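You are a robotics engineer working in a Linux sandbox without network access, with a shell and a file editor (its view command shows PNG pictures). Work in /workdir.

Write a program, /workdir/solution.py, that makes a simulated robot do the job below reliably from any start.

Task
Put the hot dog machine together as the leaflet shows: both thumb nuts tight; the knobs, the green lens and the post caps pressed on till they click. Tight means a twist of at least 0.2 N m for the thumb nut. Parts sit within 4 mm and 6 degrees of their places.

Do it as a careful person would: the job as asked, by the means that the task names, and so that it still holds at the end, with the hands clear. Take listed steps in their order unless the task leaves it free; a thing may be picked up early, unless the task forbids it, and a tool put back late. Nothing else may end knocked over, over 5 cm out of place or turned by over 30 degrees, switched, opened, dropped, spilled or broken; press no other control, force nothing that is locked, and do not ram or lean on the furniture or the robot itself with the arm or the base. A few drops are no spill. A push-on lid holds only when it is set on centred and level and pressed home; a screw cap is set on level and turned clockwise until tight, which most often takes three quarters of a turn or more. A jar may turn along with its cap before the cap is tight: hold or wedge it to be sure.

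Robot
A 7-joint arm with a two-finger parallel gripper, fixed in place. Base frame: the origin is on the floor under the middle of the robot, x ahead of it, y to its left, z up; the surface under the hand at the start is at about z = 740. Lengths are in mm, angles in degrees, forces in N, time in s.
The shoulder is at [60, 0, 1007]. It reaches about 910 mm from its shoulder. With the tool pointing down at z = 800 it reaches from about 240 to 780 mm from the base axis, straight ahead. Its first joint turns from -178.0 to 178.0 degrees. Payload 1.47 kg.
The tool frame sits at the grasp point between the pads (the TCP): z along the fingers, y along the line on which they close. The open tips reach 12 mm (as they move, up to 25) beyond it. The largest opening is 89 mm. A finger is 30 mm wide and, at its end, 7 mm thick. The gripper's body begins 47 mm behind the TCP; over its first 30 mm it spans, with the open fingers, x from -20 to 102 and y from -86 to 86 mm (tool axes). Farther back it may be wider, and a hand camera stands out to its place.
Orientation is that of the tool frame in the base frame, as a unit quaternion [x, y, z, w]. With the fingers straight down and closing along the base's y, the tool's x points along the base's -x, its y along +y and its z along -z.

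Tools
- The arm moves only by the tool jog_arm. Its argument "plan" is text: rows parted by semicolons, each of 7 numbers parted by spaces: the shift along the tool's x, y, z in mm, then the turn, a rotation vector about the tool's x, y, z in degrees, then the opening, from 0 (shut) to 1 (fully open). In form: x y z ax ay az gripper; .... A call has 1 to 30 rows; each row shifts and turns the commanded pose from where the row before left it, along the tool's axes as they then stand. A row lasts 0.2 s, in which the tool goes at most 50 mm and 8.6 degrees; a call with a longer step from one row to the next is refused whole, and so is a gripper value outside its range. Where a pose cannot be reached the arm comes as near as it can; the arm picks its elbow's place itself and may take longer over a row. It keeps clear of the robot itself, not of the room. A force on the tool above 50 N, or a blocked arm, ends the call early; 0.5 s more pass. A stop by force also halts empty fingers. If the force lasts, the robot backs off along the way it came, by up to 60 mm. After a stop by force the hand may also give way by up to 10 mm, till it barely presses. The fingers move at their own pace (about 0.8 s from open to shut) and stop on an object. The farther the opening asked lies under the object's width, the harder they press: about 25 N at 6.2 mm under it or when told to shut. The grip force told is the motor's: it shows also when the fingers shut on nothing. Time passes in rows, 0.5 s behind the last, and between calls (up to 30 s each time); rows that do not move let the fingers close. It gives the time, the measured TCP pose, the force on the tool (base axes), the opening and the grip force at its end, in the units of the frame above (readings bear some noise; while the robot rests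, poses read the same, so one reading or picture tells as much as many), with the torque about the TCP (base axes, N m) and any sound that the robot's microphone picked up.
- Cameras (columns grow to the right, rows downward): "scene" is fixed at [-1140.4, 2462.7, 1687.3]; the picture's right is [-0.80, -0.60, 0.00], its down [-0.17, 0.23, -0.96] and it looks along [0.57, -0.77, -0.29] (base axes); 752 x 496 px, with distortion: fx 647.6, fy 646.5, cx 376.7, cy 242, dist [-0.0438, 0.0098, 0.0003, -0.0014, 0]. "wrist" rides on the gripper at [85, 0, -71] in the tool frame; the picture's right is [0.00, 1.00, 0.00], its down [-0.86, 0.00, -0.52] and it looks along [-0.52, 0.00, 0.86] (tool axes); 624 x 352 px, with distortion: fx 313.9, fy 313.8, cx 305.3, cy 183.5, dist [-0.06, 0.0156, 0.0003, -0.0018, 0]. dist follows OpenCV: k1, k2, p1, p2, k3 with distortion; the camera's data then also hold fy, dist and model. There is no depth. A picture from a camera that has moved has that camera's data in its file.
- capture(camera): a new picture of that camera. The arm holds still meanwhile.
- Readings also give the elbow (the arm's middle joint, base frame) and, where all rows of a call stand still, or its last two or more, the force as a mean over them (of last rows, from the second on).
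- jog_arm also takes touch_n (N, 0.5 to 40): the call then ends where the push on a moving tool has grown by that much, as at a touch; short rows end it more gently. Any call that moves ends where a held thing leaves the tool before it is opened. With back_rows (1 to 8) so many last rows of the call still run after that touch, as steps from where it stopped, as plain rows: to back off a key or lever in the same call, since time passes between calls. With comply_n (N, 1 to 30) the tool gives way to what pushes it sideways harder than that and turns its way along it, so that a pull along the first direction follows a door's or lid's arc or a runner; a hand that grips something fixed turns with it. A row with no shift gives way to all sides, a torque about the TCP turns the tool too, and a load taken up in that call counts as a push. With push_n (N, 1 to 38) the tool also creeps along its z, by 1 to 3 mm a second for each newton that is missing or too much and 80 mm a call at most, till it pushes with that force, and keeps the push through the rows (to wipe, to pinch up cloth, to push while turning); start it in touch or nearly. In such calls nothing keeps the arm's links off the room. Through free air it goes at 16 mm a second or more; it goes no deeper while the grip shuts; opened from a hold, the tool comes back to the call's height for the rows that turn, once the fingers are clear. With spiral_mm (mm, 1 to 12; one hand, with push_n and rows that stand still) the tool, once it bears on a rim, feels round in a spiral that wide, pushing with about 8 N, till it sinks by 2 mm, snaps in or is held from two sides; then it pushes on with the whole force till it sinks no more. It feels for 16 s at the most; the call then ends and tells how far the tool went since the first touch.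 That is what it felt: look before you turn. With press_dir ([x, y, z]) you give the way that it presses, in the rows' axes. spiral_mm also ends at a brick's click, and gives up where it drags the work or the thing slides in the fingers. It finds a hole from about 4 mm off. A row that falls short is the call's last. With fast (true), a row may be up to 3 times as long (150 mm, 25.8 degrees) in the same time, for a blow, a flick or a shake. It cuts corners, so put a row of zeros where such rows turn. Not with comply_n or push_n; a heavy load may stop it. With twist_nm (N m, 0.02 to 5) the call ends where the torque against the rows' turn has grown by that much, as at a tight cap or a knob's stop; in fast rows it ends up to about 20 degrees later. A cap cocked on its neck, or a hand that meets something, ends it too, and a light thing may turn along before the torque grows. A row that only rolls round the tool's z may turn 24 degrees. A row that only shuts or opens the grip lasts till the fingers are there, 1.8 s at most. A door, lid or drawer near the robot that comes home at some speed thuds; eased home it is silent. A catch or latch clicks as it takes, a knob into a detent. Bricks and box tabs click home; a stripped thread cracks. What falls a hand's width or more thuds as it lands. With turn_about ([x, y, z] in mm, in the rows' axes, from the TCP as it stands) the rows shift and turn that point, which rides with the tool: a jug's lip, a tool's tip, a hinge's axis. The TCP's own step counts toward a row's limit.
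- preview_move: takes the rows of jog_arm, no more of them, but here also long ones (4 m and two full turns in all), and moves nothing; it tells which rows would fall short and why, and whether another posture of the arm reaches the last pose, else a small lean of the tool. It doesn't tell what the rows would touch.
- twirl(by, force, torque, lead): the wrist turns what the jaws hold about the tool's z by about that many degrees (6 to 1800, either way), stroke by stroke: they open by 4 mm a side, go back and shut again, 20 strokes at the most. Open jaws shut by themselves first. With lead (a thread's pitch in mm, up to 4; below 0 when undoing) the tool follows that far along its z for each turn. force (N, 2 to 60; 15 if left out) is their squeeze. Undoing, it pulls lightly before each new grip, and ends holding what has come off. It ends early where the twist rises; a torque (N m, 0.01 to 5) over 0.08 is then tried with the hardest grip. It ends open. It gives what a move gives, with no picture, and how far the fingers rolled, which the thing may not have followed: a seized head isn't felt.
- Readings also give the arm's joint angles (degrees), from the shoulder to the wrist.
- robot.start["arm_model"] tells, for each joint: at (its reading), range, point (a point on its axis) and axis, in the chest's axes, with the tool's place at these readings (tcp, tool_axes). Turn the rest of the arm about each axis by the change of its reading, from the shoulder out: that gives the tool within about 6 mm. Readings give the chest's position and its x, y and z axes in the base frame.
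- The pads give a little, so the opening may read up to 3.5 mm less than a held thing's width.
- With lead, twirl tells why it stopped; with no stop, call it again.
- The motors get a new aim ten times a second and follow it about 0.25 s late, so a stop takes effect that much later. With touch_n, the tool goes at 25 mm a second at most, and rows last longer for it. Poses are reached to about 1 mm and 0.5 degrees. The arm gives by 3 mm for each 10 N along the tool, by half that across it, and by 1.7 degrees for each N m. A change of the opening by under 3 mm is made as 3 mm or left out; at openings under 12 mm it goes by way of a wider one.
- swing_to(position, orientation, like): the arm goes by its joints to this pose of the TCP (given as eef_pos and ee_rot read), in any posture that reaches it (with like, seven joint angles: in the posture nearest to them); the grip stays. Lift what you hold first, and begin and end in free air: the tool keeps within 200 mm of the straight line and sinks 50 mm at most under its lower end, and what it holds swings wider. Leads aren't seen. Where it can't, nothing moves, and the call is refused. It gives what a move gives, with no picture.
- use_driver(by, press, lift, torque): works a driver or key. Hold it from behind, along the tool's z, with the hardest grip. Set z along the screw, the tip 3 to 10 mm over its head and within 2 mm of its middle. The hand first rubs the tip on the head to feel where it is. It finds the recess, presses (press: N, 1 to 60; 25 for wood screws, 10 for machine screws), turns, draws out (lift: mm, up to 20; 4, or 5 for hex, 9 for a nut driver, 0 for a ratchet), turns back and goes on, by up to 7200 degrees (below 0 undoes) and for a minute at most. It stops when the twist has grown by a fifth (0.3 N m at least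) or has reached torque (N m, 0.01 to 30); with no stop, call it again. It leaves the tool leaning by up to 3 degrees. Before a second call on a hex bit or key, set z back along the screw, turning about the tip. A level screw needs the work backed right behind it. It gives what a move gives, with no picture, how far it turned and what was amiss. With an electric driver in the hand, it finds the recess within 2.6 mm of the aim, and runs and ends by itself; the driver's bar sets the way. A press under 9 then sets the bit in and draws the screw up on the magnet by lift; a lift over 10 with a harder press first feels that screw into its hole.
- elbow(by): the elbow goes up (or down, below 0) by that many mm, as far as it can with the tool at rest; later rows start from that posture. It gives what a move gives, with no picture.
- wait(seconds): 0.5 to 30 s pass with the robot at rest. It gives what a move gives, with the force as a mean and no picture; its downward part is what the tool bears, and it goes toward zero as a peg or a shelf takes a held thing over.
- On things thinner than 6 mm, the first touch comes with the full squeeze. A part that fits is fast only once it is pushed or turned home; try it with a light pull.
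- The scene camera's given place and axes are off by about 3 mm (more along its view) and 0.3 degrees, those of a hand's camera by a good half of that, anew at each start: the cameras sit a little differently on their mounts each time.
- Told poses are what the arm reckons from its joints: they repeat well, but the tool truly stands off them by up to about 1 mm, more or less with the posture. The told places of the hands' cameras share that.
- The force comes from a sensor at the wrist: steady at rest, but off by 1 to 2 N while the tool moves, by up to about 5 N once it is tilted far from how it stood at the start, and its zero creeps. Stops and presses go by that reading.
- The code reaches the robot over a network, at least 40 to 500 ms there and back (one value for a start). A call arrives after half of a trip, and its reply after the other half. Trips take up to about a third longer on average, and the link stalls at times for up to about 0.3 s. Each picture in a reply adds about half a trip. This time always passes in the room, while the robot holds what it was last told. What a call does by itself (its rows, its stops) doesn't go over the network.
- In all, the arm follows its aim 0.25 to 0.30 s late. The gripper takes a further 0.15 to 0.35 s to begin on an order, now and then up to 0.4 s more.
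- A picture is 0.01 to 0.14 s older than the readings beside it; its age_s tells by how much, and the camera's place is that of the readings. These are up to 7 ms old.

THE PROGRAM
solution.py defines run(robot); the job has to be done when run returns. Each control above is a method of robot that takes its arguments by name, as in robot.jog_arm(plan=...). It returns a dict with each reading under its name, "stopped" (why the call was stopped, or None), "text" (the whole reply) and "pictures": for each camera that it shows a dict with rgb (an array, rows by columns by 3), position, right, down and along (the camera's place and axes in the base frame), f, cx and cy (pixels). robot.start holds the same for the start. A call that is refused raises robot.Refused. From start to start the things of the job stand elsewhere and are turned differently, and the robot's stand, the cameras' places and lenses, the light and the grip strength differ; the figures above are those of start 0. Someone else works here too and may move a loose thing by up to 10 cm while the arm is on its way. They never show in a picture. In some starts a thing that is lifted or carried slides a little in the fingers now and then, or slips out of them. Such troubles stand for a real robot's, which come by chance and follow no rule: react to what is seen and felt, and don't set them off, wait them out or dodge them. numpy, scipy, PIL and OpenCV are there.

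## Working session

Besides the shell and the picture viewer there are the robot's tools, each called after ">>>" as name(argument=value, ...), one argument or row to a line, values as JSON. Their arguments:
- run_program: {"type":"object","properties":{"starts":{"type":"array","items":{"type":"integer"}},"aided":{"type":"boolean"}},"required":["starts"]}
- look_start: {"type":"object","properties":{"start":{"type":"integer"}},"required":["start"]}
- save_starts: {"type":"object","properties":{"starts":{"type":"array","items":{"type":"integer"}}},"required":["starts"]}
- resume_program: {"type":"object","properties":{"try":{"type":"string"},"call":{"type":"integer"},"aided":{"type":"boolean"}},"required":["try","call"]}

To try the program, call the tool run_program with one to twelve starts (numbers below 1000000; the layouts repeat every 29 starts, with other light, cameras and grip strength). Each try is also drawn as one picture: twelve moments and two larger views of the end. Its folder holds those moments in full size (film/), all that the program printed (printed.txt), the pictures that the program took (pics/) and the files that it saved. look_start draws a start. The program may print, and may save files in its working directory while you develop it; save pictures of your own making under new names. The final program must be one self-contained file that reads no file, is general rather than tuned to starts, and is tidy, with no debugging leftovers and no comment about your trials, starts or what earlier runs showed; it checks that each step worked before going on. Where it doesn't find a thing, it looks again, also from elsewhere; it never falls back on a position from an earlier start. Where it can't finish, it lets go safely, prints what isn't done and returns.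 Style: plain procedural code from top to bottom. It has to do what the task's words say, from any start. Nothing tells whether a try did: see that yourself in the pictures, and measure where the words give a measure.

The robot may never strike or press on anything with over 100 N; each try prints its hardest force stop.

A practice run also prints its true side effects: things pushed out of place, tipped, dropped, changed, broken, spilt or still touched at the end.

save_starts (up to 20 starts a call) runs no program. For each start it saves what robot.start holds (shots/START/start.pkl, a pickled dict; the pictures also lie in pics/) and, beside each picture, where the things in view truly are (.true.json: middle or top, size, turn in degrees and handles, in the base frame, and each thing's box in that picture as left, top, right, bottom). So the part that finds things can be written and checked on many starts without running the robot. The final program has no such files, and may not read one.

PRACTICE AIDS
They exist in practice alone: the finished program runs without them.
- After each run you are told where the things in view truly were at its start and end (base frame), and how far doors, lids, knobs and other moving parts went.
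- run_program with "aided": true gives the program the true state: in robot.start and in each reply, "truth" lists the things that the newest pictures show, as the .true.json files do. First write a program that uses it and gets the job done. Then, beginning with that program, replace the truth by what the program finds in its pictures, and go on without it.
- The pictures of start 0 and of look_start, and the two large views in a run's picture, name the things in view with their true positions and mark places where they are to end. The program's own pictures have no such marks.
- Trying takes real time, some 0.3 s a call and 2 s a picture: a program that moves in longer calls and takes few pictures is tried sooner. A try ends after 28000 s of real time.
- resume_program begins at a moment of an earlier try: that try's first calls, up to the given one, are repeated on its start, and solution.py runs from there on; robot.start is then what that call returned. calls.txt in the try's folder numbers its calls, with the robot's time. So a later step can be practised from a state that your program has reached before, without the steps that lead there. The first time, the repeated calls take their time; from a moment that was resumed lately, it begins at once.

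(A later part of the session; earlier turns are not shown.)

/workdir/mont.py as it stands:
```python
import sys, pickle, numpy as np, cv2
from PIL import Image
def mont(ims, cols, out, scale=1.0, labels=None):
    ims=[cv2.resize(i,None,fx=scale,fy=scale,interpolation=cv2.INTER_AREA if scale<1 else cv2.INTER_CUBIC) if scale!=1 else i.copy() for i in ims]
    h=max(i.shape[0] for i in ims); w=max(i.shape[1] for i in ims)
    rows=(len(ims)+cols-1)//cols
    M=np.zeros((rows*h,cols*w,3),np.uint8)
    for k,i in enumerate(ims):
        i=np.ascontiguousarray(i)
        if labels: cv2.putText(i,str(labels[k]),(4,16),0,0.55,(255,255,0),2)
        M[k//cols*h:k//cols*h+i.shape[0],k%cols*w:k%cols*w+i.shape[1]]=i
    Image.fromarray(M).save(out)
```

```bash
cd /workdir && cat src/d_find.py src/e_plan.py src/f_survey.py
```

```text
# ---------------------------------------------------------------- finding things

def patch(x0, x1, y0, y1):
    return np.stack(np.meshgrid(np.arange(x0, x1 + 0.1, 2), np.arange(y0, y1 + 0.1, 2)), -1).reshape(-1, 2)


def fourfold(points):
    return np.vstack([points * signs for signs in product((-1, 1), repeat=2)])


def ring(inner, outer):
    points = patch(-outer, outer, -outer, outer)
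    return points[np.abs(np.hypot(*points.T) - (inner + outer) / 2) <= (outer - inner) / 2]


def bar(colour, height, length, width):
    """The look of a long thing: its colour on it, also at its ends, and not beside it on either side."""
    x, y = length / 2, width / 2
    return [(colour, height, fourfold(patch(0, x - 3, 0, y - 3))), (colour, height, fourfold(patch(x - 40, x - 3, 0, y - 3))),
            ('not ' + colour, height, patch(-x, x, y + 6, y + 10)), ('not ' + colour, height, patch(-x, x, -y - 10, -y - 6))]


# How each kind looks from above: the turns to try, and colours that are there (or not) at a height and at points of it.
LOOKS = {
    'machine': (360, [('red', 85, fourfold(patch(146, 162, 0, 86))), ('red', 54, patch(-120, 120, -154, -110)),
                      ('not red', 54, fourfold(patch(0, 90, 0, 50))), ('not red', 54, patch(-160, 160, -190, -176))]),
    'leaflet': (360, [('steel', 8, patch(-200, 200, 6, 14)), ('table', 0, patch(-200, 200, -20, -8)),
                      ('red', 24, patch(120, 190, 8, 14)), ('table', 0, patch(222, 236, 0, 30))]),
    'holder': (180, bar('wood', 8, 410, 36) + [('not wood', 8, fourfold(patch(212, 240, 0, 14)))]),
    'rack': (180, [('wood', 16, patch(-76, -68, -118, 118)), ('wood', 16, patch(68, 76, -118, 118)),
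                   ('not wood', 16, fourfold(patch(88, 100, 0, 118)))]),
    'tray': (180, bar('dark', 12, 242, 162) + [('steel', 26, patch(-30, 30, -2, 2))]),
    'cover': (180, bar('dark', 20, 190, 42)[:2] + [('not dark', 20, fourfold(patch(0, 94, 26, 30))), ('not dark', 20, fourfold(patch(102, 108, 0, 14)))]),
    'roller': (180, bar('steel', 12, 215, 24) + [('not steel', 12, fourfold(patch(114, 140, 10, 14)))]),
    'strip': (180, bar('white', 28, 176, 12) + [('not white', 28, fourfold(patch(96, 116, 0, 4)))]),
    'knob': (1, [('dark', 16, ring(12, 16)), ('steel', 20, ring(0, 6)), ('not dark', 8, ring(26, 30))]),
    'nut': (1, [('brass', 12, ring(6, 10)), ('not brass', 8, ring(20, 24))]),
    'cap': (1, [('red', 12, ring(0, 10)), ('not red', 8, ring(20, 24)), ('not red', 8, ring(26, 40))]),
    'lens': (1, [('green', 12, ring(0, 6)), ('not green', 8, ring(16, 20))]),
}
# How a part may rest in the outline that was found for it.
RESTS = {'cover': [shift(y=-7), turn(z=180) @ shift(y=-7)], 'roller': [shift(x, 0, 12) for x in (0, -7, 7)]}
STANDING_SPREAD = {'post': [3, 3, 0, 1, 1, 0], 'pane': [3, 3, 0, 3, 0, 1]}
MOUNT_SPREAD = [2, 2, 3, 0.2, 0.2, 0.2]


def colours_of(view):
    """For each colour, how much each pixel has it, judged against the table's own colour."""
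    red, green, blue = np.log((view.image + 4) / (now.table_colour + 4)).transpose(2, 0, 1).astype(np.float32)
    light, warm, cool = (red + green + blue) / 3, red - green, blue - green

    def ramp(values, none, full):
        return np.clip((values - none) / (full - none), 0, 1)

    grey = ramp(cool, 0.04, 0.1) * ramp(warm, 0.2, 0.1)
    return {'red': ramp(warm, 0.2, 0.4) * ramp(cool, -0.3, -0.15), 'green': ramp(warm, -0.2, -0.4), 'brass': ramp(cool, -0.4, -0.6) * ramp(warm, 0.5, 0.35),
            'wood': ramp(warm, 0.07, 0.14) * ramp(warm, 0.45, 0.3) * ramp(cool, -0.04, -0.12),
            'dark': ramp(light + 0.3 * (1 - grey), -0.15, -0.45) * ramp(warm, 0.3, 0.15),
            'steel': grey * ramp(light, -0.75, -0.45), 'white': grey * ramp(light, 0.2, 0.45),
            'table': ramp(np.hypot(warm, cool), 0.13, 0.08)}


def free_of_fingers(view):
    mask = np.ones(view.image.shape[:2], np.float32)
    for solid in hand_shape(view.opening)[4:]:
        pixels = project(view, moved(view.tool, skin_points([solid], 10)))
        cv2.fillConvexPoly(mask, cv2.convexHull(pixels.astype(np.int32)), 0)
    return cv2.erode(mask, np.ones((7, 7)))


def chart(views, middle, half, cell):
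    """A square of the table round the middle, on which the pictures' colours are laid out at any height."""
    steps = np.arange(-half, half + 1, cell)
    grid = np.stack(np.meshgrid(middle[0] + steps, middle[1] + steps, [TABLE]), -1)[:, :, 0]
    return SimpleNamespace(views=views, grid=grid, cell=cell, pixels={}, layers={},
                           colours=[colours_of(view) for view in views], masks=[free_of_fingers(view) for view in views])


def layer(area, colour, height):
    """How much each cell has a colour in the mean of the pictures; for its lack, one picture is proof enough."""
    if height not in area.pixels:
        area.pixels[height] = [project(view, area.grid + [0, 0, height]).astype(np.float32) for view in area.views]
    if (colour, height) not in area.layers:
        shown = [colours[colour] if colour in colours else 1 - colours[colour[4:]] for colours in area.colours]
        values, seen = (np.array([cv2.remap(image, pixels, None, cv2.INTER_LINEAR) for image, pixels in zip(images, area.pixels[height])])
                        for images in (np.multiply(shown, area.masks), area.masks))
        area.layers[colour, height] = (np.maximum(values.max(0), 0.7 - seen.max(0)) if colour.startswith('not ')
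                                       else values.sum(0) / np.maximum(seen.sum(0), 0.5))
    return area.layers[colour, height]


def candidates(area, kind, count, raised=0):
    """The poses at which the colours best match the kind's look, each with its score."""
    turns, terms = LOOKS[kind]
    reach = max(np.abs(points).max() for _, _, points in terms)
    best, best_yaw = np.zeros((2,) + area.grid.shape[:2])
    possible = np.abs(np.linalg.norm(area.grid[..., :2] - SHOULDER[:2], axis=2) - 560) < 380
    if kind in GRIPS and raised < 30:
        possible &= cv2.blur(layer(area, 'table', 0), (200 // area.cell,) * 2) > 0.08
    for yaw in np.arange(0, turns, np.degrees(1.5 * area.cell / reach)):
        score = possible
        for colour, height, points in terms:
            cells = np.round(points @ turn(z=yaw)[:2, :2].T / area.cell).astype(int)
            low = np.minimum(cells.min(0), 0)
            kernel = np.zeros(np.maximum(cells.max(0), 0)[::-1] - low[::-1] + 1, np.float32)
            np.add.at(kernel, tuple((cells - low).T[::-1]), 1 / len(cells))
            score = score * cv2.filter2D(layer(area, colour, height + raised), -1, kernel, anchor=(-low).tolist(), borderType=cv2.BORDER_CONSTANT)
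        best_yaw[score > best] = yaw
        best = np.maximum(best, score)
    found = []
    while len(found) < count and best.max() > 0.03:
        at = np.unravel_index(best.argmax(), best.shape)
        pose = frame(*area.grid[at] + [0, 0, raised], best_yaw[at])
        if not overlaps(new_thing(kind, pose @ RESTS.get(kind, [np.eye(4)])[0])):
            found.append((best[at], pose))
        best[(np.abs(moved(np.linalg.inv(pose), area.grid)[..., :2]) < np.abs(terms[0][2]).max(0) + 14).all(2)] = 0
    return found


def new_thing(kind, pose):
    return SimpleNamespace(kind=kind, pose=pose, done=False)


def flat_spread(kind, far=4.0):
    """How far a thing that rests on something level may be off."""
    return [far, far, 0, 0, 0, 0 if kind in ROUND else far / 2]


def overlaps(thing):
    core = [(axis, np.minimum(low + 5, (low + high) / 2), np.maximum(high - 5, (low + high) / 2)) for axis, low, high in SHAPES[thing.kind]]
    return clearance(thing.pose, skin_points(core, 8), ('rack', 'holder')) < 0


def find(area, kind, wanted, heights=(0,)):
    """Adds up to so many new things of the kind to the known ones, by their colours and then by their edges."""
    options, found = [], []
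    for height in heights:
        for (score, pose), rest in product(candidates(area, kind, wanted + 4, height), RESTS.get(kind, [np.eye(4)])):
            thing = new_thing(kind, pose @ rest)
            if score > 0.06:
                spread = [4, 4, 5, 0, 3, 2] if kind == 'roller' else flat_spread(kind)
                thing.pose, quality = fit(area.views, thing, spread, (7, 5, 3, 2, 1.5))
                options.append((score * quality ** 3, quality, thing))
    for merit, quality, thing in sorted(options, key=lambda option: -option[0]):
        if len(found) < wanted and quality > 0.3 and merit > 0.015 and not overlaps(thing):
            found.append(thing)
            now.things.append(thing)
    return found


# ---------------------------------------------------------------- grips

# A grip: the part's width between the fingers, the spot of the finger tips in the part's frame, and the camera's side.
GRIPS = {
    'tray': [(12, (0, 0, 9), 0)],
    'strip': [(12, (x, 0, 13), 0) for x in (24, -24)],
    'roller': [(24, (0, 0, -6), 0)],
    'cover': [(42, (0, 7, 12), side) for side in (0, 180)],
    'nut': [(26, (0, 0, 4), 0)],
    'lens': [(16, (0, 0, 4), 0)],
    'knob': [(34, (0, 0, 4), 0)],
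    'post': [(18, (0, 0, 122), side) for side in (0, 180)],
    'pane': [(4, (0, 0, 84), 0)],
    'cap': [(26, (0, 0, 4), 0)],
}
# More grips, which only serve to bring a part nearer.
FAR_GRIPS = {
    'strip': [(12, (x, 0, 11), 0) for x in (56, -56)] + [(24.4, (x, 0, 18), 90) for x in (18, -18, 54, -54)],
    'cover': [(42, (x, 7, 8), side) for x in (55, -55) for side in (0, 180)],
}


def same_turns(kind):
    """The turns that leave a part as it was."""
    angles = range(0, 360, 15) if kind in ROUND else (0,) if kind in ('cover', 'post') else (0, 180)
    return [turn(z=angle) @ turn(x=roll) for angle in angles for roll in ((0, -10, 10, -20, 20) if kind == 'roller' else (0,))]


def hand_on(width, spot, side, pitch):
    """The tool's pose in the frame of a part that it grips."""
    lift = 9 * abs(np.sin(np.radians(pitch)))
    return shift(*spot) @ shift(z=lift) @ downward(side, pitch) @ shift(z=-tip_depth(width))


def lean_of(pose):
    return np.degrees(np.arccos(np.clip(-pose[2, 2], -1, 1)))


def best_pose(poses, part, width, gaps, load=np.zeros((0, 3))):
    """Of the poses, the handiest for the hand opened round the part: its cost, the pose and the opening."""
    poses, options = [pose for pose in poses if in_reach(pose, 4)], []
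    for gap in gaps if poses else ():
        points = np.vstack([hand_points(width + 2 * gap), load])
        for pose in poses:
            room = clearance(pose, points, [part])
            if room > 0.5:
                options.append((12 / (1 + room) + 10 / (gap + 0.5) + (wrist_roll(pose) / 130) ** 2 + lean_of(pose) / 4, pose, width + 2 * gap))
    return min(options, key=lambda option: option[0], default=None)


def plan_grip(part, targets, grips, pitches, whole=False):
    """The handiest grip that suits both the part where it lies and one of the targets; whole counts the part's own room there."""
    plans = []
    for pitch, (width, spot, side) in product(pitches, grips):
        if any(plan.cost < 26 + abs(pitch) / 2 for plan in plans):
            break
        hand = hand_on(width, spot, side, pitch)
        load = moved(np.linalg.inv(hand), skin_points(SHAPES[part.kind], 8)) if whole else np.zeros((0, 3))
        pick = best_pose([part.pose @ same @ hand for same in same_turns(part.kind)], part, width, (8, 5, 3.5, 2.2))
        put = pick and best_pose([target @ hand for target in targets], part, width, (0,), load)
        if put:
            plans.append(SimpleNamespace(cost=pick[0] + put[0], part=part, width=width, opening=pick[2], hand=hand,
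                                         pick=np.linalg.inv(part.pose) @ pick[1], place=put[1] @ np.linalg.inv(hand)))
    return min(plans, key=lambda plan: plan.cost, default=None)


def plan_fitting(part, place):
    pitches = (0,) if part.kind == 'nut' else (0, 8, -8, 15, -15, 22, -22)
    return plan_grip(part, [place @ same for same in same_turns(part.kind)], GRIPS[part.kind], pitches)


def plan_setting_down(part):
    """A plan that takes the part to the patch of table that the tray has left free."""
    rest = RESTS.get(part.kind, [np.eye(4)])[0]
    targets = [now.free_patch @ frame(x, 0, 0, angle) @ rest for x in (0, -50, 50) for angle in range(0, 360, 30)]
    return plan_grip(part, targets, GRIPS[part.kind] + FAR_GRIPS.get(part.kind, []), (0, 10, -10, 18, -18, 25, -25, 32, -32, 38, -38), whole=True)


def places():
    """Where the parts belong in the machine's frame, in the order of the leaflet."""
    return ([('tray', frame(z=50))]
            + [('strip', frame(s * 135.3, 0, 75, 90)) for s in (-1, 1)]
            + [('roller', frame(0, y, 95)) for y in range(-72, 73, 36)]
            + [('cover', frame(s * 150.6, 0, 85, s * 90)) for s in (-1, 1)]
            + [('nut', frame(s * 150.6, 0, 108)) for s in (-1, 1)]
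            + [('lens', frame(0, -138, 54))]
            + [('knob', frame(s * 60, -138, 57)) for s in (-1, 1)]
            + [('post', frame(s * 148, -113, 55, 90 + s * 90)) for s in (-1, 1)]
            + [('pane', frame(0, -113, 75))]
            + [('cap', frame(s * 148, -113, 194)) for s in (-1, 1)])


# ---------------------------------------------------------------- looking round

def camera_pose(spot, side, pitch):
    return shift(*spot) @ downward(side, pitch) @ shift(*-CAMERA)


def look_from(pose):
    go_to(pose)
    return take_view()


def look_round(angles, radius, pitch):
    """Pictures from high above, on an arc round the shoulder."""
    travel(drawn_in(shift(z=max(1130 - now.aim[2, 3], 0)) @ now.aim))
    set_grip(FULL_OPENING)
    views = []
    for angle in angles:
        swing(camera_pose(moved(frame(*SHOULDER[:2], 1230, angle), np.array([radius, 0, 0])), angle, pitch))
        views.append(take_view())
    return views


def look_over_table():
    return look_round(now.ahead + np.array([42, 0, -42]), 470, 16) + look_round(now.ahead + np.arange(-65, 66, 26), 620, 28)


def table_chart(views):
    return chart(views, moved(frame(*SHOULDER, now.ahead), np.array([400, 0, 0])), 900, 4)


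def look_over_machine():
    """Pictures of the machine from several sides and heights."""
    machine, views = now.machine.pose, []
    for side, pitch, out in ((90, 14, 50), (0, 8, 100), (-90, 14, 50)):
        spot = moved(frame(*machine[:2, 3], 1100, now.ahead + side), np.array([out, 0, 0]))
        views.append(look_from(drawn_in(camera_pose(spot, now.ahead + side, pitch))))
    along = yaw_of(machine)
    for x, y, side, pitch in ((-150, -60, along + 180, 0), (-150, -20, now.ahead, 14), (150, -20, now.ahead, 14), (190, -60, along, 14)):
        pose = camera_pose(moved(machine, np.array([x, y, 250.0])), side, pitch)
        if in_reach(pose, 4) and clearance(pose, hand_points(FULL_OPENING)) > 10:
            views.append(look_from(pose))
    return views


def find_machine():
    views = []
    for angles in ((-30, 30), (75, -75), (-120, 120)):
        views += look_round(angles, 450, 16)
        now.table_colour = np.median([view.image[:100] for view in views], (0, 1, 2))
        for score, pose in candidates(chart(views, SHOULDER, 750, 6), 'machine', 1):
            if score > 0.2:
                now.machine = new_thing('machine', pose)
                now.things.append(now.machine)
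                now.machine.pose, _ = fit(views, now.machine, flat_spread('machine', 8), (9, 7, 5, 3, 2))
                now.ahead = bearing(pose[:3, 3]) + (yaw_of(now.machine.pose) - bearing(pose[:3, 3])) % 180 - 90
                return
    raise Mishap('the machine was not found')


def find_guard(area):
    """The posts and the pane stand in their holder."""
    for holder in find(area, 'holder', 1):
        for kind, pose in (('post', frame(-187, 0, 8)), ('post', frame(187, 0, 8, 180)), ('pane', frame(z=8))):
            thing = new_thing(kind, holder.pose @ pose)
            thing.pose, quality = fit(area.views, thing, STANDING_SPREAD[kind])
            if quality > 0.15:
                now.things.append(thing)


def find_parts(area, kind):
    missing = sum(other == kind for other, _ in places()) - sum(thing.kind == kind for thing in now.things)
    for part in find(area, kind, missing, (0, 12) if kind == 'roller' else (0,)) if missing > 0 and kind in LOOKS else ():
        if kind == 'roller' and abs(part.pose[2, 0]) < 0.025:
            part.pose = frame(*part.pose[:2, 3], TABLE + (24 if part.pose[2, 3] > TABLE + 18 else 12), yaw_of(part.pose))
            part.pose, _ = fit(area.views, part, flat_spread(kind))


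def survey():
    """Finds the machine, the camera's true place on its mount, and all that stands on the table."""
    find_machine()
    views = look_over_table()
    now.machine.pose, _ = fit(views, now.machine, flat_spread('machine'), mount_spread=MOUNT_SPREAD)
    spots = moved(frame(*now.machine.pose[:3, 3], now.ahead), np.array(list(product(range(-60, 380, 20), range(-500, 500, 20), [0]))))
    shown = [(view, spots[in_sight(view, spots)]) for view in views]
    now.table_colour = np.median(np.vstack([sample(view.image, project(view, seen)[None])[0] for view, seen in shown if len(seen)]), 0)
    area = table_chart(views)
    for kind, least in (('leaflet', 0.25), ('rack', 0.03)):
        now.things += [new_thing(kind, pose) for score, pose in candidates(area, kind, 1) if score > least]
    find_guard(area)
    for kind in GRIPS:
        find_parts(area, kind)
    now.machine.pose, quality = fit(views + look_over_machine(), now.machine, flat_spread('machine'), (5, 4, 3, 2, 1.5, 1.5),
                                    mount_spread=MOUNT_SPREAD)
    if quality < 0.5:
        raise Mishap('the machine was not seen clearly')


def look_for(kind, spot):
    """Looks for a missing part: first round the spot where it was last known, then all over the table."""
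    if spot is not None:
        set_grip(FULL_OPENING)
        side = bearing(spot)
        views = [look_from(drawn_in(camera_pose(moved(frame(*spot[:2], 1160, side), np.array([20, y, 0])), side, 24))) for y in (-90, 90)]
        find_parts(chart(views, spot, 360, 3), kind)
    if not loose(kind):
        find_parts(table_chart(look_over_table()), kind)


def loose(kind):
    return [thing for thing in now.things if thing.kind == kind and not thing.done]
```

```bash
cd /workdir && cat src/g_steps.py zlog.py dev.py
```

```text
# ---------------------------------------------------------------- handling a part

# For each kind: from how high above its grip it is looked at, how high above its seat it first meets the
# machine, and how high it stands once it has found its way in.
HOVER = {'roller': 150, 'tray': 120, 'strip': 80, 'cover': 90, 'pane': 110}
ENTRY = {'tray': 26, 'strip': 10, 'roller': 12, 'cover': 36, 'nut': 13, 'lens': 9, 'knob': 12, 'post': 22, 'pane': 130, 'cap': 11}
ENTERED = {'cover': 2.5, 'nut': 6}


def look_above(pose, kind):
    """A picture with the open hand above a grip pose."""
    opening = FULL_OPENING if kind in HOVER else max(now.reply['opening'], 40)
    hover, points = drawn_in(shift(z=HOVER.get(kind, 60)) @ pose), hand_points(opening)
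    while clearance(hover, points) < 8:
        hover = drawn_in(shift(z=10) @ hover)
    go_to(hover)
    set_grip(opening)
    return take_view()


def refit(view, part, far):
    """Sets a loose part's pose by a new picture; raises if it is no longer there."""
    spread = STANDING_SPREAD.get(part.kind, flat_spread(part.kind, 3))
    pose, quality = fit([view], part, spread, (7, 5, 3, 2, 1.5))
    if quality < 0.25 or apart(pose, part.pose) > far:
        raise Mishap('the %s is not where it was' % part.kind)
    return pose


def pick_up(plan):
    part = now.target = plan.part
    part.pose = refit(look_above(part.pose @ plan.pick, part.kind), part, 12)
    goal = part.pose @ plan.pick
    if part.kind in STANDING_SPREAD:
        tip = shift(z=tip_depth(plan.width))
        upright = frame(yaw=yaw_of(part.pose)) @ plan.pick
        goal = shift(*(goal @ tip)[:3, 3] - (upright @ tip)[:3, 3]) @ upright
    set_grip(plan.opening)
    move([shift(z=34) @ goal])
    if feel_down(34, 6, 5):
        raise Mishap('the fingers met something beside the %s' % part.kind)
    refit(take_view(), part, 5)
    set_grip(0)
    if abs(now.reply['opening'] - plan.width) > 3.6:
        set_grip(plan.opening)
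        raise Mishap('the fingers missed the %s' % part.kind)
    now.grasp = step_pose(step_between(tool_pose(), goal) * [1, 0, 1, 0, 1, 0]) @ np.linalg.inv(plan.hand)
    now.held, now.width, now.gripped_view = part, plan.width, take_view()
    move([shift(z=35) @ now.aim], 15)


def holding(pose):
    """The tool's pose that puts the held part at a pose."""
    return pose @ np.linalg.inv(now.grasp)


def height_above(place):
    return (tool_pose() @ now.grasp)[2, 3] - place[2, 3]


def check_hold():
    if abs(now.reply['opening'] - now.width) > 3.6:
        raise Mishap('the %s slipped out of the fingers' % now.held.kind)


def follow_slide():
    """Sees whether the held part has slid in the fingers since it was gripped, and allows for that."""
    check_hold()
    poses = []
    for view in (now.gripped_view, take_view()):
        pose, _ = fit([view], now.held, [2, 1, 2, 0, 2, 0], (7, 5, 3, 2, 1.5), start=view.tool @ now.grasp)
        poses.append(np.linalg.inv(view.tool) @ pose)
    slide = step_between(*poses)
    if now.held.kind not in ('roller', 'pane') and np.abs(slide).max() > 1.2:
        now.grasp = now.grasp @ step_pose(slide * [1, 0, 1, 0, 1, 0])


def let_go(pose):
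    """Opens the fingers as far as there is room, leaving the part at a pose, and draws them off."""
    part = now.held
    gaps = [gap for gap in (4, 3) if clearance(now.aim, hand_points(now.width + 2 * gap)) > 1]
    set_grip(now.width + 2 * max(gaps, default=1.8))
    part.pose, now.held = pose, None
    move([shift(z=36) @ now.aim], 12)


def set_down(pose):
    travel(holding(shift(z=14) @ pose))
    check_hold()
    feel_down(20, 3, 3)
    let_go(pose)


def lower_into(place, kind):
    """Lowers the held part by touch, and feels round for the way in if it stops short."""
    move([holding(shift(z=ENTRY[kind] + 4) @ place)])
    feel_down(ENTRY[kind] + 10, 5, 2)
    check_hold()
    if height_above(place) > ENTERED.get(kind, 0) + 1.5:
        push_down(30 if kind in ('lens', 'knob', 'cap') else 10, spiral_mm=3)
        check_hold()
    if height_above(place) > ENTERED.get(kind, 0) + 3:
        raise Mishap('the %s did not go in' % kind)


def screw_tight(place):
    """Spins the held nut down its stud till the twist has risen."""
    start, turned = tool_pose(), 0
    for _ in range(7):
        now.reply = now.robot.twirl(by=720, force=20, torque=0.35, lead=1.0)
        now.aim, now.grip = tool_pose(), now.reply['opening']
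        turned += float(str(now.reply['fingers rolled']).split()[0])
        if 'torque' in (now.reply['stopped'] or ''):
            return
        move([shift(*start[:3, 3] - [0, 0, min(turned / 360, ENTERED['nut'])]) @ downward(yaw_of(now.aim))])
    raise Mishap('the nut did not get tight')


def post_top(post, tool):
    """Where the top of a post in the machine is, as seen with the hand turned like the tool pose."""
    top = moved(post.pose, np.array([0, 0, 150]))
    view = look_above(shift(*top - tool[:3, 3]) @ tool, 'post')
    post.pose, _ = fit([view], post, [0.3, 0.3, 0, 2, 2, 0], (7, 5, 3, 2, 1.5), near=top)
    return moved(post.pose, np.array([0, 0, 150]))


def guard_posts():
    return [thing for thing in now.things if thing.kind == 'post' and thing.done]


def lower_pane(place, tops):
    """Lets the pane into the posts' grooves, one corner after the other, each found by short trials."""
    tops = sorted(tops, key=lambda top: -top @ place[:3, 0])
    middle = frame(*np.mean(tops, 0), np.degrees(np.arctan2(*(tops[0] - tops[1])[1::-1])))

    def pane_at(x, sideways, heights):
        slopes = np.degrees([heights[1] - heights[0], sideways[0] - sideways[1]]) / 296
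        return holding(middle @ shift(x, np.mean(sideways), np.mean(heights)) @ turn(0, *slopes))

    move([pane_at(0, (4.5, 4.5), (14, 14))])
    if not feel_down(24, 6, 2):
        raise Mishap('the pane did not meet the posts')
    now.grasp = now.grasp @ step_pose(step_between(tool_pose() @ now.grasp, middle) * [0, 0, 1, 0, 1, 0])
    sideways, heights = [0, 0], [4, 9]
    move([pane_at(0, (4.5, 4.5), heights)])
    for end, x in ((0, -3), (1, 3)):
        heights[end] = 3
        for sideways[end] in (0, 0.8, -0.8, 1.6, -1.6, 2.4, -2.4, 0.4, -0.4, 1.2, -1.2, 3.2, -3.2):
            move([pane_at(x, sideways, heights)], 5)
            at_rest = np.array(now.reply['moment'])
            for heights[end] in (0, -1.5, -3, -4.5, -6):
                move([pane_at(x, sideways, heights)])
                if abs((now.reply['moment'] - at_rest) @ middle[:3, 1]) > 0.08:
                    heights[end] = 3
                    move([pane_at(x, sideways, heights)])
                    break
            else:
                break
        else:
            raise Mishap('the pane did not find the groove')
    move([pane_at(0, sideways, heights)], 3)
    feel_down(ENTRY['pane'], 6, 4)
    check_hold()
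    if height_above(place) > 3:
        raise Mishap('the pane stuck in the grooves')


def is_seated(part, place):
    pose, quality = fit([look_above(now.aim @ shift(z=36), part.kind)], part, [1, 1, 4, 2, 2, 1], start=place)
    return quality


def fit_part(plan):
    kind, place = plan.part.kind, plan.place
    if kind == 'pane':
        tops = [post_top(post, place @ plan.hand) for post in guard_posts()]
    if kind == 'cap':
        post = min(guard_posts(), key=lambda post: apart(post.pose, place))
        place = shift(*(post_top(post, place @ plan.hand) - place[:3, 3]) * [1, 1, 0]) @ place
    pick_up(plan)
    travel(holding(shift(z=ENTRY[kind] + 14) @ place))
    follow_slide()
    now.clicked = False
    if kind == 'pane':
        lower_pane(place, tops)
    else:
        lower_into(place, kind)
    if kind == 'nut':
        screw_tight(place)
    let_go(place)
    plan.part.done = True
    is_seated(plan.part, place)


def recover():
    """Leaves the hand empty and in free air; a part that is not in it is forgotten. Tells where to look for it."""
    part, spot = now.target, now.aim[:3, 3]
    if now.held and now.grip == 0:
        set_grip(0)
    if now.held and abs(now.reply['opening'] - now.width) < 3.6:
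        move([shift(z=ENTRY[part.kind] + 14) @ now.aim], 10)
        part.pose = tool_pose() @ now.grasp
        set_down(now.picked_from)
        return None
    now.held = None
    now.things = [thing for thing in now.things if thing is not part]
    follow([shift(z=40) @ now.aim], 15)
    return spot


def do_step(kind, place):
    """Puts one part of the kind in its place, trying again after mishaps; tells whether that worked."""
    spot = None
    for _ in range(7):
        if not loose(kind):
            look_for(kind, spot)
        plans = [plan for plan in (plan_fitting(part, now.machine.pose @ place) for part in loose(kind)) if plan]
        nearer = [] if plans or now.free_patch is None else [plan for plan in map(plan_setting_down, loose(kind)) if plan]
        if not plans + nearer:
            return False
        plan = min(plans + nearer, key=lambda plan: plan.cost)
        now.picked_from = plan.part.pose @ plan.pick @ np.linalg.inv(plan.hand)
        try:
            if plans:
                fit_part(plan)
                if kind == 'tray':
                    now.free_patch = now.picked_from
                return True
            pick_up(plan)
            set_down(plan.place)
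        except Mishap as mishap:
            print('Trying again:', mishap)
            spot = recover()
    return False


def run(robot):
    now.robot, now.reply, now.grip, now.clicked = robot, robot.start, FULL_OPENING, False
    now.aim, now.mount, now.held, now.target, now.free_patch = tool_pose(), np.eye(4), None, None, None
    now.things = [new_thing('stand', frame(*SHOULDER[:2], TABLE))]
    survey()
    for kind, place in places():
        if not do_step(kind, place):
            print('Not done:', kind)
            break
    travel(drawn_in(shift(z=1100 - now.aim[2, 3]) @ now.aim))


# ===== dev instrumentation =====
import pickle,sys,time,traceback
np.set_printoptions(precision=1,suppress=True,linewidth=220)
LOG=[];LINES=[];NCALL=[0]
def note(*a): LINES.append('%3d %4.0f '%(NCALL[0],now.reply['time_s'])+' '.join(str(x) for x in a))
def _who(n=2): return sys._getframe(n).f_code.co_name
class _Rob:
    def __init__(s,r): s.r=r;s.start=r.start;s.Refused=r.Refused
    def __getattr__(s,k):
        f=getattr(s.r,k)
        def g(**kw):
            r=f(**kw);NCALL[0]+=1
            if k!='capture':
                ex={a:b for a,b in r.items() if a in('heard','fingers rolled','strokes','the tool went since the first touch')}
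                if r['stopped'] or ex or 'out of reach' in r['text'] or 'push_n' in kw: note('   .',k,{a:b for a,b in kw.items() if a in('touch_n','push_n','spiral_mm','by')},(r['stopped'] or '')[:90],'REACH' if 'out of reach' in r['text'] else '',ex,'F',r['contact_force'],'M',r['moment'],'open',r['opening'])
            return r
        return g
def take_view():
    r=now.robot.capture(camera='wrist');v=make_view(r['pictures']['wrist'],tool_pose(),now.reply['opening'])
    tag='%s/%s %s'%(_who(),_who(3),now.target.kind if now.target else '')
    pic=dict(r['pictures']['wrist']);pic['rgb']=cv2.imencode('.jpg',np.asarray(pic['rgb'])[...,::-1],[1,97,cv2.IMWRITE_JPEG_SAMPLING_FACTOR,cv2.IMWRITE_JPEG_SAMPLING_FACTOR_444])[1]
    LOG.append(dict(tag=tag,call=NCALL[0],pic=pic,tool=v.tool,opening=v.opening,mount=now.mount,truth=r.get('truth'),colour=getattr(now,'table_colour',None),
        things=[(t.kind,v.tool@now.grasp if t is now.held else t.pose,t is now.held,t.done) for t in now.things]));v.n=len(LOG)-1
    return v
_fit=fit
def fit(views,thing,spread,*a,**k):
    p0=k.get('start',thing.pose);p,q=_fit(views,thing,spread,*a,**k)
    if _who()!='find': note('  fit',_who(),thing.kind,'v%d'%views[-1].n,step_between(p0,p),'q%.2f'%q)
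    return p,q
_find=find
def find(area,kind,wanted,*a,**k):
    F=_find(area,kind,wanted,*a,**k);note(' find',kind,'%d/%d'%(len(F),wanted),[(t.pose[:3,3].round().astype(int).tolist(),round(yaw_of(t.pose))) for t in F])
    if len(F)<wanted: print('find',kind,len(F),'of',wanted)
    return F
_pick=pick_up
def pick_up(plan):
    note('==',plan.part.kind,'at',plan.part.pose[:3,3].round(),'cost %.1f open %.0f'%(plan.cost,plan.opening),'roll %.0f %.0f'%(wrist_roll(plan.part.pose@plan.pick),wrist_roll(plan.place@plan.hand)),'lean %.0f %.0f'%(lean_of(plan.part.pose@plan.pick),lean_of(plan.place@plan.hand)),_who());now.dev_place=plan.place
    _pick(plan);note('  held',now.reply['opening'])
def _after(name):
    f=globals()[name]
    def g(*a,**k):
        r=f(*a,**k)
        if now.held and _who()!='pick_up': note('  ',name,r,step_between(now.dev_place,tool_pose()@now.grasp))
        return r
    globals()[name]=g
for _n in('feel_down','push_down','screw_tight'): _after(_n)
_Mis=Mishap.__init__
def _mi(s,*a): _Mis(s,*a);note('!! MISHAP',*a,'tool',tool_pose()[:3,3].round(),'open',now.reply['opening'])
Mishap.__init__=_mi
_run=run
def run(robot):
    now.reply=robot.start;t0=time.process_time()
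    try: _run(_Rob(robot))
    except Exception: print(traceback.format_exc()[-900:])
    finally:
        print('done',sum(t.done for t in now.things),'calls',NCALL[0],'pics',len(LOG),'cpu %.0f'%(time.process_time()-t0))
        pickle.dump(LOG,open('log.pkl','wb'));open('notes.txt','w').write('\n'.join(LINES)+'\n')
"""offline helpers: loads the sources into this namespace"""
import glob,pickle,json,os,sys,time
for _f in sorted(glob.glob('/workdir/src/[a-y]_*.py')): exec(compile(open(_f).read(),_f,'exec'))
from mont import mont
np.set_printoptions(precision=2,suppress=True,linewidth=200)
def reset():
    now.mount=np.eye(4);now.things=[];now.held=None
def tpose(st):
    p=shift(*st['eef_pos']);p[:3,:3]=Rotation.from_quat(st['ee_rot']).as_matrix();return p
KIND={'hot dog machine':'machine','grease tray':'tray','steel roller':'roller','bearing strip':'strip','bearing cover':'cover','guard post':'post','guard pane':'pane','thumb nut':'nut','heat knob':'knob','lamp lens':'lens','post cap':'cap','guard rest':'holder'}
def from_truth(t):
    k=KIND.get(t['name'])
    if not k: return None
    x,y,z=t['centre'];a=t['yaw']
    p={'machine':frame(x,y,740,a)@shift(y=32.5),'strip':frame(x,y,740,a+90),'roller':frame(x,y,z,a),'cover':frame(x,y,740,a+90)@shift(y=-7),'post':frame(x,y,748,a),'pane':frame(x,y,748,a)}.get(k,frame(x,y,740,a))
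    return SimpleNamespace(kind=k,pose=p,done=False,raw=t)
def survey_logs():
    for f in sorted(glob.glob('/workdir/runs/009_start*/log.pkl')+glob.glob('/workdir/runs/010_start*/log.pkl')):
        L=pickle.load(open(f,'rb'))['log'];th=[]
        for l in L:
            for t in l['truth'] or []:
                o=from_truth(t)
                if o and not any(p.kind==o.kind and apart(p.pose,o.pose)<8 for p in th): th.append(o)
        vs=[]
        for l in L:
            v=make_view(l['pic'],tpose(l['state']),l['state']['opening']);v.tag=l['tag'];v.q=l['state']['joint angles'];v.rgb=l['pic']['rgb'];vs.append(v)
        yield f.split('/')[-2],vs,th
def overlay(view,things,scale=2,crop=None):
    im=cv2.resize(np.clip(view.image,0,255).astype(np.uint8),None,fx=scale,fy=scale,interpolation=cv2.INTER_CUBIC)
    for t in things:
        P,A=edge_points(SHAPES[t.kind],moved(np.linalg.inv(t.pose),eye_of(view)));P=moved(t.pose,P);s=in_sight(view,P,t)
        for a in project(view,P[s]): cv2.circle(im,tuple(np.round(((a+.5)*scale-.5)*16).astype(int)),9,(0,255,255),-1,cv2.LINE_AA,4)
    return im
reset()
def load_log(run):
    return pickle.load(open(glob.glob('/workdir/runs/%s*/log.pkl'%run)[0],'rb'))
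def restore(l):
    now.mount=l['mount'];v=make_view(l['pic'],l['tool'],l['opening']);now.held=None;now.things=[]
    for k,p,h in l['things']:
        t=SimpleNamespace(kind=k,pose=p,done=False);now.things.append(t)
        if h: now.held=t;now.grasp=np.linalg.inv(v.tool)@p
    return v
def show(run,idx,cols=2,scale=1.5,out='/workdir/tmp/a.png',raw=False):
    L=load_log(run);ims=[];lab=[]
    for i,l in enumerate(L):
        if (i in idx) or any(isinstance(k,str) and k in l['tag'] for k in idx):
            v=restore(l);ims.append(overlay(v,[] if raw else [t for t in now.things if t.kind!='stand'],scale));lab.append('%d %s'%(i,l['tag']))
    mont(ims,cols,out,1,lab)
def layout_truth(s):
    th=[]
    for f in glob.glob('/workdir/shots/%d/pics/*.true.json'%(s%29)):
        d=json.load(open(f));d=d['things'] if isinstance(d,dict) and 'things' in d else d
        for t in d:
            o=from_truth(t)
            if o and not any(p.kind==o.kind and apart(p.pose,o.pose)<8 for p in th): th.append(o)
    return th
def full_truth(name,th):
    return th+[o for o in layout_truth(int(name.split('start')[1])) if not any(p.kind==o.kind and apart(p.pose,o.pose)<8 for p in th)]
```

View /workdir/start0/pics/000_scene.png

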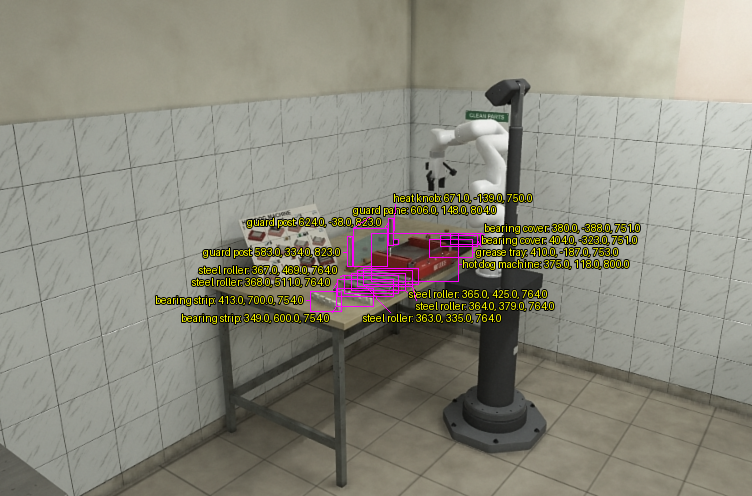

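```bash
cd /workdir && ls runs/014_start0 && cat runs/014_start0/notes.txt | cut -c1-220
```

```text
calls.txt
film
film.png
log.pkl
notes.txt
pics
printed.txt
solution.py
  6   10   fit find_machine machine v1 [-2.8 -2.9  0.   0.   0.  -1.6] q0.71
 28   42   fit survey machine v10 [-0.3 -2.6  0.   0.   0.   0.1] q0.85
 28   42  find holder 1/1 [([604, 147, 740], 96)]
 28   42   fit find_guard post v10 [ 0.7 -1.1  0.  -0.2 -0.5  0. ] q0.74
 28   42   fit find_guard post v10 [ 0.3 -0.1  0.  -0.1 -0.1  0. ] q0.77
 28   42   fit find_guard pane v10 [ 0.3 -0.9  0.   0.2 -0.   0.1] q0.64
 28   42  find tray 1/1 [([411, -187, 740], 3)]
 28   42  find strip 2/2 [([413, 699, 740], 170), ([350, 600, 740], -2)]
 28   42  find roller 5/5 [([365, 379, 764], 178), ([366, 425, 764], 179), ([367, 468, 764], 178), ([368, 511, 762], 178), ([363, 336, 761], 179)]
 28   42   fit find_parts roller v10 [-0.1  0.   0.   0.   0.   0.1] q0.73
 28   42   fit find_parts roller v10 [0. 0. 0. 0. 0. 0.] q0.77
 28   42   fit find_parts roller v10 [-0.1  0.1  0.   0.   0.   0.1] q0.74
 28   42   fit find_parts roller v10 [-0.3  0.8  0.   0.   0.   0.3] q0.80
 28   42   fit find_parts roller v10 [-0.6  1.2  0.   0.   0.  -0.7] q0.72
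 28   42  find cover 2/2 [([405, -330, 740], 4), ([381, -396, 740], 0)]
 28   42  find nut 2/2 [([356, -451, 740], 0), ([559, -470, 740], 0)]
 28   42  find lens 1/1 [([468, 574, 740], 0)]
 28   42  find knob 2/2 [([672, -140, 740], 0), ([748, -131, 740], 0)]
 28   42  find cap 2/2 [([582, -319, 740], 0), ([712, 56, 740], 0)]
 50  120   fit survey machine v17 [ 0.4 -0.   0.   0.   0.  -0. ] q0.85
 50  120 == tray at [ 411. -187.  740.] cost 23.5 open 28 roll 31 71 lean 0 0 fit_part
 54  135   fit refit tray v18 [-0.3 -0.1  0.   0.   0.   0. ] q0.55
 58  141   fit refit tray v19 [-0.7  0.2  0.   0.   0.  -0.1] q0.34
 61  146   held 12.0
 63  151   fit follow_slide tray v20 [-0.6 -0.5  0.1 -0.   0.1 -0. ] q0.36
 63  151   fit follow_slide tray v21 [-0.5 -0.3 -0.7  0.  -0.1  0. ] q0.34
 65  153    . jog_arm {'touch_n': 5} stopped in row 18: the force on the tool changed by as much as was asked; the commanded po  {} F [-0.8, 0.0, -1.9] M [0.15, -0.04, 0.05] open 12.0
 65  157    feel_down True [ 0.3  0.6  0.4  0.1 -0.1  0.2]
 71  166   fit is_seated tray v22 [-0.6 -0.6  0.1  0.1  0.3 -0. ] q0.56
 71  166 == strip at [350. 600. 740.] cost 25.4 open 28 roll -64 -34 lean 0 0 fit_part
 75  175   fit refit strip v23 [ 0.6 -0.2  0.   0.   0.  -0.1] q0.80
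 79  181   fit refit strip v24 [-0.4 -0.2  0.   0.   0.   0. ] q0.72
 82  186   held 12.0
 84  190   fit follow_slide strip v25 [-0.6 -0.8 -0.8  0.   0.3  0. ] q0.74
 84  190   fit follow_slide strip v26 [ 0.1 -0.8 -3.9  0.  -3.   0. ] q0.78
 86  192    . jog_arm {'touch_n': 5} stopped in row 10: the force on the tool changed by as much as was asked; the commanded po  {} F [-0.1, -0.1, 0.6] M [0.0, 0.06, 0.01] open 12.0
 86  195    feel_down True [-0.5  0.5  0.3  0.3  0.1 -0.1]
 92  203   fit is_seated strip v27 [-1.3 -0.1 -1.8 -0.3  0.5 -0.2] q0.96
 92  203 == strip at [413. 699. 740.] cost 31.7 open 40 roll 20 0 lean 18 18 do_step
 96  213   fit refit strip v28 [-0.3  0.7  0.   0.   0.   0. ] q0.62
100  219   fit refit strip v29 [-0.8 -0.9  0.   0.   0.  -0.2] q0.55
102  224 !! MISHAP the fingers missed the strip tool [430. 688. 789.] open 40.0
110  237  find strip 1/1 [([433, 703, 740], 167)]
110  237 == strip at [433. 703. 740.] cost 31.7 open 40 roll 16 -2 lean 18 18 do_step
114  245   fit refit strip v32 [0.1 0.3 0.  0.  0.  0. ] q0.64
117  249    . jog_arm {'touch_n': 6} stopped in row 7: the force on the tool changed by as much as was asked; the commanded pos  {} F [0.0, 0.5, 0.8] M [-0.07, -0.04, -0.01] open 40.4
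117  251 !! MISHAP the fingers met something beside the strip tool [413. 700. 790.] open 40.4
125  264  find strip 1/1 [([433, 705, 740], 168)]
125  264 == strip at [433. 705. 740.] cost 31.7 open 40 roll 13 -4 lean 18 18 do_step
129  272   fit refit strip v35 [0.1 0.4 0.  0.  0.  0. ] q0.65
132  276    . jog_arm {'touch_n': 6} stopped in row 7: the force on the tool changed by as much as was asked; the commanded pos  {} F [-0.2, 0.3, 0.1] M [-0.07, -0.04, -0.02] open 40.4
132  278 !! MISHAP the fingers met something beside the strip tool [378. 710. 790.] open 40.4
140  291  find strip 1/1 [([434, 707, 740], 168)]
140  291 == strip at [434. 707. 740.] cost 31.7 open 40 roll 13 -4 lean 18 18 do_step
144  300   fit refit strip v38 [ 0.3  0.5  0.   0.   0.  -0.1] q0.79
147  304    . jog_arm {'touch_n': 6} stopped in row 7: the force on the tool changed by as much as was asked; the commanded pos  {} F [-0.2, 0.3, 0.6] M [-0.11, -0.06, -0.02] open 40.4
147  307 !! MISHAP the fingers met something beside the strip tool [379. 711. 790.] open 40.4
155  320  find strip 1/1 [([435, 709, 740], 167)]
155  320 == strip at [435. 709. 740.] cost 31.7 open 40 roll 13 -4 lean 18 18 do_step
159  328   fit refit strip v41 [0.3 0.4 0.  0.  0.  0. ] q0.79
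163  334   fit refit strip v42 [-0.3 -1.6  0.   0.   0.   0. ] q0.59
165  339 !! MISHAP the fingers missed the strip tool [381. 712. 790.] open 40.0
173  352  find strip 1/1 [([454, 709, 740], 167)]
173  352 == strip at [454. 709. 740.] cost 35.2 open 40 roll 20 0 lean 25 25 do_step
177  361   fit refit strip v45 [0.2 0.5 0.  0.  0.  0. ] q0.82
181  368   fit refit strip v46 [-0.5 -1.5  0.   0.   0.  -0.5] q0.60
183  373 !! MISHAP the fingers missed the strip tool [470. 694. 788.] open 40.0
191  385  find strip 1/1 [([472, 711, 740], 166)]
191  385 == strip at [472. 711. 740.] cost 35.2 open 40 roll 17 -2 lean 25 25 do_step
195  395   fit refit strip v49 [-0.1  0.1  0.   0.   0.  -0. ] q0.79
199  401   fit refit strip v50 [-0.4 -0.8  0.   0.   0.   0.1] q0.66
201  406 !! MISHAP the fingers missed the strip tool [453. 706. 789.] open 40.0
```

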